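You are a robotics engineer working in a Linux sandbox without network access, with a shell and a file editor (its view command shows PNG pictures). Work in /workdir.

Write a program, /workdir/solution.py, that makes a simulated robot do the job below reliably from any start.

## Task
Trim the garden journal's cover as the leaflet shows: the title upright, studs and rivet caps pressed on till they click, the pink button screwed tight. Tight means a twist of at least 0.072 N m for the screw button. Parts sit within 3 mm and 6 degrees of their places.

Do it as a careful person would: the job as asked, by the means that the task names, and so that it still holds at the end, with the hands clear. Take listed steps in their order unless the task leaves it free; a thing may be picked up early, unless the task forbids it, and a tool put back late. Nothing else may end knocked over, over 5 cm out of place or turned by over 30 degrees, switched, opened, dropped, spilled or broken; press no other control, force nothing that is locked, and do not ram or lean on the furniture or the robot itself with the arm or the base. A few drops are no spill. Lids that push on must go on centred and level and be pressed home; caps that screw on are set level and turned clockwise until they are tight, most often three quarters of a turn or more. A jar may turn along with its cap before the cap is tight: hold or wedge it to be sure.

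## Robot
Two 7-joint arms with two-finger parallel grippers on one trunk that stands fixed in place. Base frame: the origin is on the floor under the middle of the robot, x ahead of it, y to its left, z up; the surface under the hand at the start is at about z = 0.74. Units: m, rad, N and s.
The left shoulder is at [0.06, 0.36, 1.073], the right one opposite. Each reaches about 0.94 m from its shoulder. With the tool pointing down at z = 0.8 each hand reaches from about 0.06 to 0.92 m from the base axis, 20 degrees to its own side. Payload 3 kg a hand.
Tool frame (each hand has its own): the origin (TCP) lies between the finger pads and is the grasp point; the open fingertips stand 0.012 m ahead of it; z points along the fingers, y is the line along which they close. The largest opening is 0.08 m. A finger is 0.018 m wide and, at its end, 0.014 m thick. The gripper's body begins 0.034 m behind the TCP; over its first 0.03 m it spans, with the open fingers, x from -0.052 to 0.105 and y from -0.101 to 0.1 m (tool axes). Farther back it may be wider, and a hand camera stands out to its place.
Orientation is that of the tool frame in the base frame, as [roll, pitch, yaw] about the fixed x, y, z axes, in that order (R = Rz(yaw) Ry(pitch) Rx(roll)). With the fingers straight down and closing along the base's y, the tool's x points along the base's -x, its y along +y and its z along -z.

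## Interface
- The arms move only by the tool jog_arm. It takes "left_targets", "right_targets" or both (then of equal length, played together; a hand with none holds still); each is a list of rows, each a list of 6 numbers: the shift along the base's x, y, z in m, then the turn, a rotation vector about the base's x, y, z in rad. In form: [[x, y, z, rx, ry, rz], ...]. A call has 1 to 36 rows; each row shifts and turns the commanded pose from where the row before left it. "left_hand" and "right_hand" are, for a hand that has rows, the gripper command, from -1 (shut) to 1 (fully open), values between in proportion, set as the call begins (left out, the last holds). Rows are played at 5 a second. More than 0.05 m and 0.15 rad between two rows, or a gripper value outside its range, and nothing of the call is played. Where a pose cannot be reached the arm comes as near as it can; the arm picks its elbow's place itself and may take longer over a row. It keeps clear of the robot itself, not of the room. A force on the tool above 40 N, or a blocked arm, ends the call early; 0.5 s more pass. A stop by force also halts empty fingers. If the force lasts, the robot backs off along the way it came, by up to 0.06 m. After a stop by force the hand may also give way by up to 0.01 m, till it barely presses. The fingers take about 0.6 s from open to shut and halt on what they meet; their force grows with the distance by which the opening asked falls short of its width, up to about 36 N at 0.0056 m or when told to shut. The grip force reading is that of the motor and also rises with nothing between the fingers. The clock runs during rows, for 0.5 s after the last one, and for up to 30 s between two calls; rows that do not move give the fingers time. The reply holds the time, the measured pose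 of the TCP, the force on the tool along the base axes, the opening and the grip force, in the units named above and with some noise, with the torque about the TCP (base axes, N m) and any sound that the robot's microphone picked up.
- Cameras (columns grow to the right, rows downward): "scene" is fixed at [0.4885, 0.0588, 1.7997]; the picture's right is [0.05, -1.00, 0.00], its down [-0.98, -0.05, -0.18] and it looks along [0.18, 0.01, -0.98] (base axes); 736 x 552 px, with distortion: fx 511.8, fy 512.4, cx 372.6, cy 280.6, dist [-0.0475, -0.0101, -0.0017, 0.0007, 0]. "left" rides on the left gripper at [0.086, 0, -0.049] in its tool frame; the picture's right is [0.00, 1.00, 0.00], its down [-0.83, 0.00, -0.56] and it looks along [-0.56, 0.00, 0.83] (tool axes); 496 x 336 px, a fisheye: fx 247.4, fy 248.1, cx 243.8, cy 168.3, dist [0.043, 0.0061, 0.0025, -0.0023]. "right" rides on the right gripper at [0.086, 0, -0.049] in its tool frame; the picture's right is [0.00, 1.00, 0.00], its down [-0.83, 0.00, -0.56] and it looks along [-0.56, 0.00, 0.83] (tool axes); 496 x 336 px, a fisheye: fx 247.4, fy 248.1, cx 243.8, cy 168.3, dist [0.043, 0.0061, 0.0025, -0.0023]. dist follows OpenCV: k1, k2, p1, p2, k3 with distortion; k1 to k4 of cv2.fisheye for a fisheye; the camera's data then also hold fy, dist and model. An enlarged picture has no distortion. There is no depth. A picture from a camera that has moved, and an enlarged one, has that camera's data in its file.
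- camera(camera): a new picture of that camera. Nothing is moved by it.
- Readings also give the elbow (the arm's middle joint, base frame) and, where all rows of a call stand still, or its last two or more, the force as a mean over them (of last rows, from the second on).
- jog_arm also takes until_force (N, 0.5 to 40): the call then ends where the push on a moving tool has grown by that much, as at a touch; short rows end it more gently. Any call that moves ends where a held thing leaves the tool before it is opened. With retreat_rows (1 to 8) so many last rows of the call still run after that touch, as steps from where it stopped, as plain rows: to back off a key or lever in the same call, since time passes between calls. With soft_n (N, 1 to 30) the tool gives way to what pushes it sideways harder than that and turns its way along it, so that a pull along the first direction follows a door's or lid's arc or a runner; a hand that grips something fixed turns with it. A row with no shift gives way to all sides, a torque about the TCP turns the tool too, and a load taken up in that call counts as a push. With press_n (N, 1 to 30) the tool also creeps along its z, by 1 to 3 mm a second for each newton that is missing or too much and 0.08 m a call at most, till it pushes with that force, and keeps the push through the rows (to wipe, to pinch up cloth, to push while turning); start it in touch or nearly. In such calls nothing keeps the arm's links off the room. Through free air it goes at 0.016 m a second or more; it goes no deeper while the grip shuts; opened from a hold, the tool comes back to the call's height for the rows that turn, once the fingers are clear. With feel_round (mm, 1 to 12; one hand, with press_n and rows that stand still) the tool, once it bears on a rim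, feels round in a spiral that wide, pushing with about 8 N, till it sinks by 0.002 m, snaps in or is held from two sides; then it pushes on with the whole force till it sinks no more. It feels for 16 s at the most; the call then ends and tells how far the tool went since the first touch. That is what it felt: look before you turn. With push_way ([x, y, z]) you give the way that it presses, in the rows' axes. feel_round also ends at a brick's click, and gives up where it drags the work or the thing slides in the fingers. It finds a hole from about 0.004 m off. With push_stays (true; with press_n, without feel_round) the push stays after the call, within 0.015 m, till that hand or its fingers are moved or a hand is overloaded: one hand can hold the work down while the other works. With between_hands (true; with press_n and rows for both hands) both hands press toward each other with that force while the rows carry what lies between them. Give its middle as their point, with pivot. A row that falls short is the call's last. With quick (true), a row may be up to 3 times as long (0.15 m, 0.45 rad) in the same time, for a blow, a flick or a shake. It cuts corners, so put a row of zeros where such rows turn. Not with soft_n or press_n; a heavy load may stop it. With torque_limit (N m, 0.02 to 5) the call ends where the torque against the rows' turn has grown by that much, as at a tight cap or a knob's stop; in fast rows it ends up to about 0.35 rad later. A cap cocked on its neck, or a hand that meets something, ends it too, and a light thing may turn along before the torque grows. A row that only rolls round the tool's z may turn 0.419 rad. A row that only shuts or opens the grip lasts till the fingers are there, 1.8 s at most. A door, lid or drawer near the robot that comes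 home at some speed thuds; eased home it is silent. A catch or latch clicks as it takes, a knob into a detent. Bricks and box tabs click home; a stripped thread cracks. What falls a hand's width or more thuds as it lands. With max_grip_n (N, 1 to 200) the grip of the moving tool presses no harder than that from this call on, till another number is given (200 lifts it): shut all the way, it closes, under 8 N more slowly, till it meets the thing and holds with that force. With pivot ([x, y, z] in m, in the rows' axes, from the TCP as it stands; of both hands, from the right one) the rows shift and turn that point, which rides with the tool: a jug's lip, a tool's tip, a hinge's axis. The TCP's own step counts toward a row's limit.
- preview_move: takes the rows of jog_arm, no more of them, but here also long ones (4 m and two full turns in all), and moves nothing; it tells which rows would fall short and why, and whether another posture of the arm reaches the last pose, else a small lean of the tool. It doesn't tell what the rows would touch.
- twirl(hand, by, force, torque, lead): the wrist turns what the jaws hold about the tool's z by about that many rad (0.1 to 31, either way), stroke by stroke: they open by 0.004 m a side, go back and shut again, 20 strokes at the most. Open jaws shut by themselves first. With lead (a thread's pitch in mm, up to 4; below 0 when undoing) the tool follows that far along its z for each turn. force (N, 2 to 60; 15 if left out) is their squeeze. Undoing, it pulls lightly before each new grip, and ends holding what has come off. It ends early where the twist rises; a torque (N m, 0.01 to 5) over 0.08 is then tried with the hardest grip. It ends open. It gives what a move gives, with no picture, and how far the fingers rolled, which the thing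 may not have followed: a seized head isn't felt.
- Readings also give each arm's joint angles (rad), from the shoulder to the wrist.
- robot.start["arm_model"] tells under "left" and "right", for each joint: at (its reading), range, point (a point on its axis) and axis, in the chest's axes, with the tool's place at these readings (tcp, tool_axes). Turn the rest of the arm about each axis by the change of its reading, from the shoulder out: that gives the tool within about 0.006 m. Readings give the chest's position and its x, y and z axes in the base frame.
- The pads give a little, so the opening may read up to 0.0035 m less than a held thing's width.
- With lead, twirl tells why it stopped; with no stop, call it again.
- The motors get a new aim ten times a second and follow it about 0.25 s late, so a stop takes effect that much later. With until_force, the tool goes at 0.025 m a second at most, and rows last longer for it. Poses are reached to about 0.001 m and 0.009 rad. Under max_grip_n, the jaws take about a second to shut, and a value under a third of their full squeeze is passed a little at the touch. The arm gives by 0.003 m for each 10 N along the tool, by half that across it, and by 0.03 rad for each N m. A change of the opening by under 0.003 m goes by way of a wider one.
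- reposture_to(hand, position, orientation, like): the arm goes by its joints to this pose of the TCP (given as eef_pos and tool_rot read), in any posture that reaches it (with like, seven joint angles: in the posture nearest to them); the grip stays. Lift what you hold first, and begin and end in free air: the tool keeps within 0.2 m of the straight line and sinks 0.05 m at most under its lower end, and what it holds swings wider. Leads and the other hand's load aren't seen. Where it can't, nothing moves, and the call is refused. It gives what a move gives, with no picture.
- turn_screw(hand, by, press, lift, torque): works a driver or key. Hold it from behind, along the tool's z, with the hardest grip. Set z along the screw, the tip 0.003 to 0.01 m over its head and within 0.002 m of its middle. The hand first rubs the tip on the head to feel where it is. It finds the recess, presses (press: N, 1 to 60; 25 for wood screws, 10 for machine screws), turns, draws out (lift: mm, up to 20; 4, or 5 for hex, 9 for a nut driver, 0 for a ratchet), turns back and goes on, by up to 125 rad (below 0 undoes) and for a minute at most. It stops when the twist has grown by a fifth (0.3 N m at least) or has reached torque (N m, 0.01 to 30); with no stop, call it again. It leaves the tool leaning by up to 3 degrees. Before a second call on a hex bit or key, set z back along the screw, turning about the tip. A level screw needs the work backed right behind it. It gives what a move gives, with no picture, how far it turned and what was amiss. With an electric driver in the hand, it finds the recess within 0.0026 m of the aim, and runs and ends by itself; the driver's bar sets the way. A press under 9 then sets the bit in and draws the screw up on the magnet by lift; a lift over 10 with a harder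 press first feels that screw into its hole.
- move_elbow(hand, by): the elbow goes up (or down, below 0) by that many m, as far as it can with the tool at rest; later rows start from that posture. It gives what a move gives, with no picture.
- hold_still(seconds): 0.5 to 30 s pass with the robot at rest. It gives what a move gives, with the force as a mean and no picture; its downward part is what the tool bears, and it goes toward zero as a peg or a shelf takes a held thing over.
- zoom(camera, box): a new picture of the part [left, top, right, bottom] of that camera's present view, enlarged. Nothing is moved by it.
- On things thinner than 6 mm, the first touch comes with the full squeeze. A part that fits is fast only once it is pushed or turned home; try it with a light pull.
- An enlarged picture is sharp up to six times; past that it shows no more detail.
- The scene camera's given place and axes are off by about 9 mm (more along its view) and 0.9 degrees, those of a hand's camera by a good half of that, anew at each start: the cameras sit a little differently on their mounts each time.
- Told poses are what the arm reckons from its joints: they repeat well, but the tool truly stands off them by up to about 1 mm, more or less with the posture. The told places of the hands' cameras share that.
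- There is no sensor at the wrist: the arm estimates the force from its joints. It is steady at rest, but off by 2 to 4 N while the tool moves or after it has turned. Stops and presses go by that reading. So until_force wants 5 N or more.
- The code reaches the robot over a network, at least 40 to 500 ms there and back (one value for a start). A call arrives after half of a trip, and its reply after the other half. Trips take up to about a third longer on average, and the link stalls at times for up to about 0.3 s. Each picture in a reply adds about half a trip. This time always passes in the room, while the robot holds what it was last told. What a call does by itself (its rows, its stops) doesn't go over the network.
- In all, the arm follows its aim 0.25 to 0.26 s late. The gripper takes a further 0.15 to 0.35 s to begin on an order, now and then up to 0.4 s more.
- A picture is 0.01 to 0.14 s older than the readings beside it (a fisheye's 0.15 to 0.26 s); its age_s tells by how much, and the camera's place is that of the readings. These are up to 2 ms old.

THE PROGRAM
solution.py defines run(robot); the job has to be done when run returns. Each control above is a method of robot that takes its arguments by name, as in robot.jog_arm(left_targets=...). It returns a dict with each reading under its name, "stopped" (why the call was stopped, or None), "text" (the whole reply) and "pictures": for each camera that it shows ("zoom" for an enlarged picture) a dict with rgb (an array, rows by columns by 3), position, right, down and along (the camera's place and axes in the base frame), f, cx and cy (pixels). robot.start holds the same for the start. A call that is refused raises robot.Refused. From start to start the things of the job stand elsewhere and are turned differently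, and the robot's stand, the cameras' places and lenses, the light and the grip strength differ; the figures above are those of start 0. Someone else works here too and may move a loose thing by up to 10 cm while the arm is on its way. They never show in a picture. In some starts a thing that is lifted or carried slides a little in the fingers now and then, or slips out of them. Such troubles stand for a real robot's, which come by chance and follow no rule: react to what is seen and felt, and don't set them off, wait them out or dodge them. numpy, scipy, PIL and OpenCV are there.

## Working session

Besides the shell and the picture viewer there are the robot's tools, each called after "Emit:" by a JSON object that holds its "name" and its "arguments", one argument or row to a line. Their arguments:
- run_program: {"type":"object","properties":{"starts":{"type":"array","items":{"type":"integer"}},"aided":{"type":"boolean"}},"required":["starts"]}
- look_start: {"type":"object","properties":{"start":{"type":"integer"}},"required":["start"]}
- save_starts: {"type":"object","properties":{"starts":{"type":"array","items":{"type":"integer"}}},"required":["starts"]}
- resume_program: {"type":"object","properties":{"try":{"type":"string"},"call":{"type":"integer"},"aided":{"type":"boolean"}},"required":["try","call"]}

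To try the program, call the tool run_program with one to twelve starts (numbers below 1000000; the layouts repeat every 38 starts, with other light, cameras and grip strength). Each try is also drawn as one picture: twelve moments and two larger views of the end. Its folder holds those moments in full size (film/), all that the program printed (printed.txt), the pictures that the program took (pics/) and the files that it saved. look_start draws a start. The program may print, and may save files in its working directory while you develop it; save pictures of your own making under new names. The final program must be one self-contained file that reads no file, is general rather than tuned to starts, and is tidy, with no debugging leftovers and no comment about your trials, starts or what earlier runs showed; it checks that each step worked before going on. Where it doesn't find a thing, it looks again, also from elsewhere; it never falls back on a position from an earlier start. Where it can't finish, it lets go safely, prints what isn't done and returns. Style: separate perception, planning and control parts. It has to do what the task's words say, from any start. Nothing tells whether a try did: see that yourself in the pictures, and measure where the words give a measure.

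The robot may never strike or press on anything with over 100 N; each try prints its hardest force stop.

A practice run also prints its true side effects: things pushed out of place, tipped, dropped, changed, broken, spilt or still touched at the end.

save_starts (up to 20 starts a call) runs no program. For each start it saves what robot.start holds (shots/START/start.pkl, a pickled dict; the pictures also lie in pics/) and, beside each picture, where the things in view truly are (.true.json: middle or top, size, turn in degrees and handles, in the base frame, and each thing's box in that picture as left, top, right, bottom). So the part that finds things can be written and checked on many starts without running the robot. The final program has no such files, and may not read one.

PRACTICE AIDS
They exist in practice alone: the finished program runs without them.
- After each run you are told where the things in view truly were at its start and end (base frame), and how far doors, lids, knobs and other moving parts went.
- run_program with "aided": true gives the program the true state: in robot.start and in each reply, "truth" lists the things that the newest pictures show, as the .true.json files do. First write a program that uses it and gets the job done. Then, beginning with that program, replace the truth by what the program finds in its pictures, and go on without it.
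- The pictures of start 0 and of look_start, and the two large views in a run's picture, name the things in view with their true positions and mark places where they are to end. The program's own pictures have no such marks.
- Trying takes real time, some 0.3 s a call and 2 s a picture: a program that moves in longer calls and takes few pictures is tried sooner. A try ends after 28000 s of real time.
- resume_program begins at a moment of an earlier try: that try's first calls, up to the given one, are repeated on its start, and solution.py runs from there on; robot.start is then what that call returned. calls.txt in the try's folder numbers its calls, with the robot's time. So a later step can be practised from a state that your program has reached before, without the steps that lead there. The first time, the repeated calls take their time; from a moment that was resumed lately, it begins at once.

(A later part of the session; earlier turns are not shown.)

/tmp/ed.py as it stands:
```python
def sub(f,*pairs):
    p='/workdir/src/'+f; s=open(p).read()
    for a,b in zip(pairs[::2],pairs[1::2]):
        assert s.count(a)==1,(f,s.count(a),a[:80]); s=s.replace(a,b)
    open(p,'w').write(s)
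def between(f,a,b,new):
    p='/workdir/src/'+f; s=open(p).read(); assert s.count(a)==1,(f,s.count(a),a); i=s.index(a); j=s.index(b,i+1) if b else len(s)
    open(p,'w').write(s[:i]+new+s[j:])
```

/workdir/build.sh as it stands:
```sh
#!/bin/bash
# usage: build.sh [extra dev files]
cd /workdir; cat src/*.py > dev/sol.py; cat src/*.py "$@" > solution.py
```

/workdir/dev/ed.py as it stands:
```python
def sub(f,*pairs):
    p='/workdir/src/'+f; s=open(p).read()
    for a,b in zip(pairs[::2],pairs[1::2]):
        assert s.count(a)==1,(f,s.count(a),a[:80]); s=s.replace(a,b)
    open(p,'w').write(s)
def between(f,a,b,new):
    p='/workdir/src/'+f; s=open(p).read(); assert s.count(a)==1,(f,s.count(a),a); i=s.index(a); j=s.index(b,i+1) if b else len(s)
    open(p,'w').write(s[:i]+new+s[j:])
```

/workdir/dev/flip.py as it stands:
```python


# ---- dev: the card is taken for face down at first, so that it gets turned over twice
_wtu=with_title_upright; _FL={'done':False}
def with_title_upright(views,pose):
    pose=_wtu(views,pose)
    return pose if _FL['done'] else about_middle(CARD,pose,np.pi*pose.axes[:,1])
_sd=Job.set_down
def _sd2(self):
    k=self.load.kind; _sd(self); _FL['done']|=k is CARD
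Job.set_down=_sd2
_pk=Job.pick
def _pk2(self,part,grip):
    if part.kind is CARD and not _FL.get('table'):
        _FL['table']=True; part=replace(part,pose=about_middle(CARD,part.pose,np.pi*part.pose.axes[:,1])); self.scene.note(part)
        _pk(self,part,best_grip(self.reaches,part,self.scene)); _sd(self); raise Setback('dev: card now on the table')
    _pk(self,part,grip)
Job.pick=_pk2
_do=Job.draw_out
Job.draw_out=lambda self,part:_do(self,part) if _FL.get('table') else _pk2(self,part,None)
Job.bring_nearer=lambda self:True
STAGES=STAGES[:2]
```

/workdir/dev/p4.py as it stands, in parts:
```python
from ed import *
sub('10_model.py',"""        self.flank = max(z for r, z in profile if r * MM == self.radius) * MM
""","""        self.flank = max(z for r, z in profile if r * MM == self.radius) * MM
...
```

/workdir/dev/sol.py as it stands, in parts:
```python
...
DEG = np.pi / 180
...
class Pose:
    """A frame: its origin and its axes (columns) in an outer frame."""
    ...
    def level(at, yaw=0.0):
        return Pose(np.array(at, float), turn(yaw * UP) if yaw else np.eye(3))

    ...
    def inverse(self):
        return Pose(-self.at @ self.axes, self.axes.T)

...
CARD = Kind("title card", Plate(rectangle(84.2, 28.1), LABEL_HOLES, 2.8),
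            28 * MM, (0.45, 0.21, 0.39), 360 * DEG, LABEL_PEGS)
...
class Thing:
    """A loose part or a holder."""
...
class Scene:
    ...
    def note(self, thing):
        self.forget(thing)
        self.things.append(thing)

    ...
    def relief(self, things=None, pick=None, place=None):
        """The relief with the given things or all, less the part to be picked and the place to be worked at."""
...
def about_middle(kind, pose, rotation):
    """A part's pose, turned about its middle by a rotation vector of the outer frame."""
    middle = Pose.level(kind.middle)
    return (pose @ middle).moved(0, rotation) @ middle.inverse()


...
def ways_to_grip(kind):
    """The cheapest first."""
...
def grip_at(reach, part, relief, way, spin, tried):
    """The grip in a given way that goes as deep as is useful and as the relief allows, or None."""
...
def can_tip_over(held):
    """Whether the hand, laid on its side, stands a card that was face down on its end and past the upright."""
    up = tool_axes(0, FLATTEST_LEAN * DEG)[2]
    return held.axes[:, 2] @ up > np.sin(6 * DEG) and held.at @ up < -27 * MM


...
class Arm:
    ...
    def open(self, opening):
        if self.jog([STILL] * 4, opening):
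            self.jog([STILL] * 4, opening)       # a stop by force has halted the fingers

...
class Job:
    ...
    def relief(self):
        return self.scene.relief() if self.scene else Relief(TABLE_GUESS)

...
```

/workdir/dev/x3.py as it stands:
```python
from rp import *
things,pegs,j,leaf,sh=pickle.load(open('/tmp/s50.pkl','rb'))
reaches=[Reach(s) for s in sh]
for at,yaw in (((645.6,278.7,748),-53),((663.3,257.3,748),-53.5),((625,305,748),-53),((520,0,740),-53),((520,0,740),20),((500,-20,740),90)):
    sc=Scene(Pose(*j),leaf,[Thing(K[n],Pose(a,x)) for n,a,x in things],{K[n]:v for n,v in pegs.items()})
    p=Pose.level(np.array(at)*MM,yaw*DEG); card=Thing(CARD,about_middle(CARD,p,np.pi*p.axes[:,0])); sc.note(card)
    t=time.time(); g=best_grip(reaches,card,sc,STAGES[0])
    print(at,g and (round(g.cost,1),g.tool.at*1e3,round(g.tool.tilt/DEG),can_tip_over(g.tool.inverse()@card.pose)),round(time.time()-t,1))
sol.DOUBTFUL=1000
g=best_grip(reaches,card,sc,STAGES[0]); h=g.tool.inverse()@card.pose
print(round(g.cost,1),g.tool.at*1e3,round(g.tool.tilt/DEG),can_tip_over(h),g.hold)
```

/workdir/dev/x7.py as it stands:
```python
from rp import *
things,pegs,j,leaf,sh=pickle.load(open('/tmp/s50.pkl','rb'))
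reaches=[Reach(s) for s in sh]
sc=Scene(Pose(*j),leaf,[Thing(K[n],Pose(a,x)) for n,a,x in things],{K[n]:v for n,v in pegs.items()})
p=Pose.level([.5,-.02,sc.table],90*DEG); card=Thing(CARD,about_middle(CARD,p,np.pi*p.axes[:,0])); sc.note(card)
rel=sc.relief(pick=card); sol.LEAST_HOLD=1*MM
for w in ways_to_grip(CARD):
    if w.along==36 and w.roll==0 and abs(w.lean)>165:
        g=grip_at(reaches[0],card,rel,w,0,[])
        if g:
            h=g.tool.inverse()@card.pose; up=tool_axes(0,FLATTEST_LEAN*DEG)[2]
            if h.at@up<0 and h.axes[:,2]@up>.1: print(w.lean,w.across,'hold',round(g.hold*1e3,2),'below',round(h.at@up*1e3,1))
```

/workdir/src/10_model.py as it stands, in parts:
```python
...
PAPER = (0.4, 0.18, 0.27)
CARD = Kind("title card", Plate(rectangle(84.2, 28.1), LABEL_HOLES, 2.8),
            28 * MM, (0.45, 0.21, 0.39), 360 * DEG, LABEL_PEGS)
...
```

```bash
cd /workdir/dev; python3 - <<'E'
from ed import *
sub('10_model.py','LABEL_HOLES, 2.8),','LABEL_HOLES, 3, bevel=0.15),')
s=open('flip.py').read()
s=s.replace("Job.draw_out=lambda self,part:_do(self,part) if","Job.draw_out=lambda self,part,*a:_do(self,part,*a) if")
open('flip.py','w').write(s)
E
cd ..; ./build.sh; cd dev; python3 x3.py | head -6; cd ..;  ./build.sh dev/trace.py dev/flip.py
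```

```text
(645.6, 278.7, 748) None 2.7
(663.3, 257.3, 748) (np.float64(47.9), array([686.8 , 225.54, 761.24]), 175, np.False_) 2.3
(625, 305, 748) (np.float64(31.9), array([605.44, 330.95, 761.24]), 175, np.True_) 2.3
(520, 0, 740) (np.float64(31.9), array([500.44,  25.95, 753.24]), 175, np.True_) 4.6
(520, 0, 740) (np.float64(44.0), array([523.29,   1.2 , 753.24]), 175, np.False_) 4.9
(500, -20, 740) (np.float64(31.9), array([500.  ,  12.49, 753.24]), 175, np.True_) 4.4
```

Emit:
{"name": "run_program", "arguments": {
  "starts": [0,5,12,20],
  "aided": true
}}

```text
start 0: the program ran to its end; ended at 404 s after 156 calls; force stops 0; side effects: none; picture: runs/038_start0/film.png
truly, at the start (base frame, m): title card middle [0.811, 0.305, 0.758], turned -91.0 degrees; label frame middle [0.746, 0.307, 0.759], turned -91.0 degrees; lace rosette middle [0.675, 0.343, 0.759], turned -91.0 degrees; copper bezel middle [0.673, 0.26, 0.76], turned -91.0 degrees; key charm middle [0.789, -0.154, 0.759], turned -104.0 degrees; corner stud middle [0.855, -0.237, 0.746], turned -89.0 degrees; corner stud middle [0.57, -0.045, 0.746], turned -159.0 degrees; corner stud middle [0.59, 0.145, 0.746], turned -32.0 degrees; corner stud middle [0.774, -0.347, 0.746], turned 62.0 degrees; rivet cap middle [0.639, -0.264, 0.745], turned 177.0 degrees; rivet cap middle [0.688, -0.268, 0.745], turned 158.0 degrees; rivet cap middle [0.874, 0.162, 0.745], turned 74.0 degrees; screw button middle [0.71, -0.16, 0.748], turned 102.0 degrees; peg board middle [0.739, 0.307, 0.751], turned -91.0 degrees; garden journal middle [0.74, 0.05, 0.774], turned -90.0 degrees
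truly, at the end (base frame, m): title card middle [0.789, 0.045, 0.783], turned -90.0 degrees; label frame middle [0.789, 0.045, 0.787], turned -90.0 degrees; lace rosette middle [0.675, 0.343, 0.759], turned -91.0 degrees; copper bezel middle [0.673, 0.26, 0.76], turned -91.0 degrees; key charm middle [0.789, -0.154, 0.759], turned -104.0 degrees; corner stud middle [0.855, -0.237, 0.746], turned -89.0 degrees; corner stud middle [0.57, -0.045, 0.746], turned -159.0 degrees; corner stud middle [0.59, 0.145, 0.746], turned -32.0 degrees; corner stud middle [0.774, -0.347, 0.746], turned 62.0 degrees; rivet cap middle [0.639, -0.264, 0.745], turned 177.0 degrees; rivet cap middle [0.688, -0.268, 0.745], turned 158.0 degrees; rivet cap middle [0.874, 0.162, 0.745], turned 74.0 degrees; screw button middle [0.71, -0.16, 0.748], turned 102.0 degrees
Setback: dev: card now on the table.
The cover is trimmed: 0 caps and studs clicked, and the button took 0.11 N m.

start 5: the program ran to its end; ended at 414 s after 158 calls; force stops 0; side effects: none; picture: runs/038_start5/film.png
truly, at the start (base frame, m): title card middle [0.726, 0.339, 0.758], turned -78.0 degrees; label frame middle [0.662, 0.326, 0.759], turned -78.0 degrees; lace rosette middle [0.585, 0.345, 0.759], turned -78.0 degrees; copper bezel middle [0.602, 0.264, 0.76], turned -78.0 degrees; key charm middle [0.803, -0.168, 0.759], turned -111.0 degrees; corner stud middle [0.629, -0.1, 0.746], turned -110.0 degrees; corner stud middle [0.471, -0.091, 0.746], turned -52.0 degrees; corner stud middle [0.672, -0.317, 0.746], turned -68.0 degrees; corner stud middle [0.824, -0.248, 0.746], turned 8.0 degrees; rivet cap middle [0.721, -0.259, 0.745], turned 64.0 degrees; rivet cap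 middle [0.734, -0.087, 0.745], turned -49.0 degrees; rivet cap middle [0.657, -0.03, 0.745], turned 53.0 degrees; screw button middle [0.677, -0.071, 0.748], turned 67.0 degrees; peg board middle [0.655, 0.324, 0.751], turned -78.0 degrees; garden journal middle [0.74, 0.1, 0.774], turned -90.0 degrees; charm rest middle [0.804, -0.167, 0.751], turned -111.0 degrees
truly, at the end (base frame, m): title card middle [0.789, 0.095, 0.783], turned -90.0 degrees; label frame middle [0.789, 0.096, 0.787], turned -90.0 degrees; lace rosette middle [0.585, 0.345, 0.759], turned -78.0 degrees; copper bezel middle [0.602, 0.264, 0.76], turned -78.0 degrees; key charm middle [0.803, -0.168, 0.759], turned -111.0 degrees; corner stud middle [0.629, -0.1, 0.746], turned -110.0 degrees; corner stud middle [0.471, -0.091, 0.746], turned -52.0 degrees; corner stud middle [0.672, -0.317, 0.746], turned -68.0 degrees; corner stud middle [0.824, -0.248, 0.746], turned 8.0 degrees; rivet cap middle [0.721, -0.259, 0.745], turned 64.0 degrees; rivet cap middle [0.734, -0.087, 0.745], turned -49.0 degrees; rivet cap middle [0.657, -0.03, 0.745], turned 53.0 degrees; screw button middle [0.677, -0.071, 0.748], turned 67.0 degrees; peg board middle [0.655, 0.324, 0.751], turned -78.0 degrees
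Setback: dev: card now on the table.
The cover is trimmed: 0 caps and studs clicked, and the button took 0.11 N m.

start 12: the program ran to its end; ended at 386 s after 155 calls; force stops 1, the hardest at 40 N; side effects: none; picture: runs/038_start12/film.png
truly, at the start (base frame, m): title card middle [0.662, 0.298, 0.758], turned -53.0 degrees; label frame middle [0.61, 0.259, 0.759], turned -53.0 degrees; lace rosette middle [0.531, 0.243, 0.759], turned -53.0 degrees; copper bezel middle [0.582, 0.177, 0.76], turned -53.0 degrees; key charm middle [0.738, -0.268, 0.759], turned -114.0 degrees; corner stud middle [0.667, -0.174, 0.746], turned -97.0 degrees; corner stud middle [0.597, -0.322, 0.746], turned 130.0 degrees; corner stud middle [0.653, -0.427, 0.746], turned -125.0 degrees; corner stud middle [0.832, -0.074, 0.746], turned 150.0 degrees; rivet cap middle [0.577, -0.241, 0.745], turned 63.0 degrees; rivet cap middle [0.5, -0.113, 0.745], turned 128.0 degrees; rivet cap middle [0.723, -0.17, 0.745], turned -86.0 degrees; screw button middle [0.484, -0.034, 0.748], turned -171.0 degrees; peg board middle [0.604, 0.254, 0.751], turned -53.0 degrees; charm rest middle [0.738, -0.267, 0.751], turned -114.0 degrees; garden journal middle [0.69, 0.0, 0.774], turned -90.0 degrees
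truly, at the end (base frame, m): title card middle [0.739, -0.004, 0.783], turned -90.0 degrees; label frame middle [0.739, -0.003, 0.787], turned -90.0 degrees; lace rosette middle [0.531, 0.243, 0.759], turned -53.0 degrees; copper bezel middle [0.582, 0.177, 0.76], turned -53.0 degrees; key charm middle [0.738, -0.268, 0.759], turned -114.0 degrees; corner stud middle [0.667, -0.174, 0.746], turned -97.0 degrees; corner stud middle [0.597, -0.322, 0.746], turned 130.0 degrees; corner stud middle [0.653, -0.427, 0.746], turned -125.0 degrees; corner stud middle [0.832, -0.074, 0.746], turned 150.0 degrees; rivet cap middle [0.577, -0.241, 0.745], turned 63.0 degrees; rivet cap middle [0.5, -0.113, 0.745], turned 128.0 degrees; rivet cap middle [0.723, -0.17, 0.745], turned -86.0 degrees; screw button middle [0.484, -0.034, 0.748], turned -171.0 degrees
Setback: dev: card now on the table.
The cover is trimmed: 0 caps and studs clicked, and the button took 0.11 N m.

start 20: the program ran to its end; ended at 530 s after 220 calls; force stops 0; side effects: none; picture: runs/038_start20/film.png
truly, at the start (base frame, m): title card middle [0.677, 0.306, 0.758], turned -83.0 degrees; label frame middle [0.612, 0.298, 0.759], turned -83.0 degrees; lace rosette middle [0.536, 0.323, 0.759], turned -83.0 degrees; copper bezel middle [0.547, 0.241, 0.76], turned -83.0 degrees; key charm middle [0.817, -0.081, 0.759], turned -94.0 degrees; corner stud middle [0.747, -0.072, 0.746], turned -133.0 degrees; corner stud middle [0.837, -0.233, 0.746], turned -178.0 degrees; corner stud middle [0.766, -0.23, 0.746], turned 121.0 degrees; corner stud middle [0.616, -0.241, 0.746], turned -47.0 degrees; rivet cap middle [0.797, 0.235, 0.745], turned -130.0 degrees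; rivet cap middle [0.408, -0.161, 0.745], turned 72.0 degrees; rivet cap middle [0.519, -0.044, 0.745], turned -91.0 degrees; screw button middle [0.698, -0.112, 0.748], turned -19.0 degrees; peg board middle [0.605, 0.297, 0.751], turned -83.0 degrees; charm rest middle [0.817, -0.08, 0.751], turned -94.0 degrees; garden journal middle [0.69, 0.1, 0.774], turned -90.0 degrees
truly, at the end (base frame, m): title card middle [0.739, 0.096, 0.783], turned -90.0 degrees; label frame middle [0.739, 0.096, 0.787], turned -90.0 degrees; lace rosette middle [0.536, 0.324, 0.759], turned -83.0 degrees; copper bezel middle [0.546, 0.241, 0.76], turned -83.0 degrees; key charm middle [0.817, -0.081, 0.759], turned -94.0 degrees; corner stud middle [0.747, -0.072, 0.746], turned -133.0 degrees; corner stud middle [0.837, -0.233, 0.746], turned -178.0 degrees; corner stud middle [0.766, -0.23, 0.746], turned 121.0 degrees; corner stud middle [0.616, -0.241, 0.746], turned -47.0 degrees; rivet cap middle [0.797, 0.235, 0.745], turned -130.0 degrees; rivet cap middle [0.408, -0.161, 0.745], turned 72.0 degrees; rivet cap middle [0.519, -0.044, 0.745], turned -91.0 degrees; screw button middle [0.698, -0.112, 0.748], turned -19.0 degrees; peg board middle [0.604, 0.297, 0.751], turned -83.0 degrees
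Setback: dev: card now on the table.
Setback: stopped in row 10 (left hand): the held thing left the tool; the commanded pose is now the measured one.
The cover is trimmed: 0 caps and studs clicked, and the button took 0.11 N m.
```

```bash
cd /workdir; grep -n -B6 -A3 "40 N\|overload\|force on" runs/038_start12/trace.txt | sed 's/  */ /g' | cut -c1-170; cd dev; cat >> x7.py <<'E'
print()
p=Pose.level([.52,0,sc.table],20*DEG); card=Thing(CARD,about_middle(CARD,p,np.pi*p.axes[:,0])); sc.note(card)
rel=sc.relief(pick=card)
for w in ways_to_grip(CARD):
    if abs(w.along)==36 and w.roll==0 and w.lean==175 and w.across==4:
        for r in reaches:
            g=grip_at(r,card,rel,w,0,[])
            print(w.along,w.yaw,r.side,g and (round(g.cost,1),can_tip_over(g.tool.inverse()@card.pose),g.tool.at))
E
python3 x7.py | tail -8
```

```text
18- 52 150 feel_to [left 0.839 0.005] -> 0 @[459.5 80.2 839. ] F[-0.1, -0.2, -0.1] 
19- 53 150 > use [left]
20- 53 150 > examine [<card P[460.1 80.1 740.6] y-80.3 t0.0 s1.00> -1.402]
21- 58 159 measure -> <card P[461.2 80. 742.3] y100.0 t179.5 s0.95> ERR [ 0.2 0. -0.2] yaw 180.0 tilt 180/0
22- 58 159 > pick [<grip c31.9 P[455.6 112. 752.6] y100.0 t175.0 o42>]
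23- 58 159 > use [left]
24: 61 172 ! stopped in row 9 (left hand): the force on the tool passed its limit at 40 N (the readings are from after the stop); the commanded
25- 62 173 feel_to [left 0.7526 0.005] -> 0.0004341 @[456. 112.3 753. ] F[0.2, -0.1, 0.1] 
26: 63 175 ! stopped in row 5 (left hand): the force on the tool changed by as much as was asked; the commanded pose now lies on the row's line
27: 64 177 ! stopped in row 4 (left hand): the force on the tool changed by as much as was asked; the commanded pose now lies on the row's line
28- 64 177 feel_to [left 0.748] -> 0.005 @[456.1 112.4 753. ] F[0.6, -0.3, -0.2] 
29- 66 181 feel_to [left 0.7669 0.004] -> 0.0002 @[455.8 112.2 767.1] F[-0.3, 0.0, -0.2] 
30- 66 181 > set_down []
--
35- 79 212 > use [left]
36- 79 212 > examine [<card P[456.1 55.1 743.1] y-100.5 t180.0 s1.00> -1.754]
37- 84 233 measure -> <card P[456.1 55.4 743.4] y-100.5 t179.7 s0.98> ERR [0. 0.4 0.9] yaw -179.5 tilt 180/180
38- 84 233 > pick [<grip c31.9 P[462. 87.4 753.7] y79.5 t175.0 o42>]
39- 84 233 > use [left]
40- 87 248 feel_to [left 0.7537 0.005] -> 0.0004352 @[462.1 87.3 754.1] F[0.6, -0.1, -0.5] 
41: 88 250 ! stopped in row 6 (left hand): the force on the tool changed by as much as was asked; the commanded pose now lies on the row's line
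42: 89 251 ! stopped in row 4 (left hand): the force on the tool changed by as much as was asked; the commanded pose now lies on the row's line
43- 89 251 feel_to [left 0.7491] -> 0.0039 @[462. 87.4 753. ] F[-0.6, -0.3, 0.9] 
44- 91 255 feel_to [left 0.767 0.004] -> 0 @[461.9 87.3 767. ] F[0.5, 0.0, -0.7] 
45- 91 255 > set_down []
--
50-104 289 > use [left]
51-104 289 > examine [<card P[471.4 100.5 739.9] y60.4 t0.0 s0.73> 1.054]
52-109 298 measure -> <card P[471.7 100.3 739.6] y60.6 t0.4 s0.97> ERR [-0.3 0.3 0.1] yaw 0.6 tilt 0/0
53-109 298 > pick [<grip c4.6 P[471.7 100.3 752.1] y-119.4 t180.0 o42>]
54-109 298 > use [left]
55-112 307 feel_to [left 0.7521 0.005] -> 0.0001944 @[471.6 100.4 752.3] F[0.7, -0.1, 1.8] 
56:113 308 ! stopped in row 5 (left hand): the force on the tool changed by as much as was asked; the commanded pose now lies on the row's line
57:114 310 ! stopped in row 5 (left hand): the force on the tool changed by as much as was asked; the commanded pose now lies on the row's line
58-114 310 feel_to [left 0.7473] -> 0.005 @[471.8 100.1 752.3] F[-0.6, -0.9, -0.7] 
59-116 314 feel_to [left 0.7663 0.004] -> 0.0001 @[471.9 100.2 766.4] F[-1.9, -0.6, 0.2] 
60-116 314 > line_up [title card (label, spine side and label, open side) <grip c0.0 P[739.4 -3.2 795.4] y90.3 t179.7 o38>]
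-36 0 1.0 None
-36 0 -1.0 None
-36 180 1.0 None
-36 180 -1.0 None
36 0 1.0 None
36 0 -1.0 None
36 180 1.0 None
36 180 -1.0 None
```

```bash
cd /workdir; ./build.sh dev/trace.py dev/drop.py
```

```text
(no output)
```

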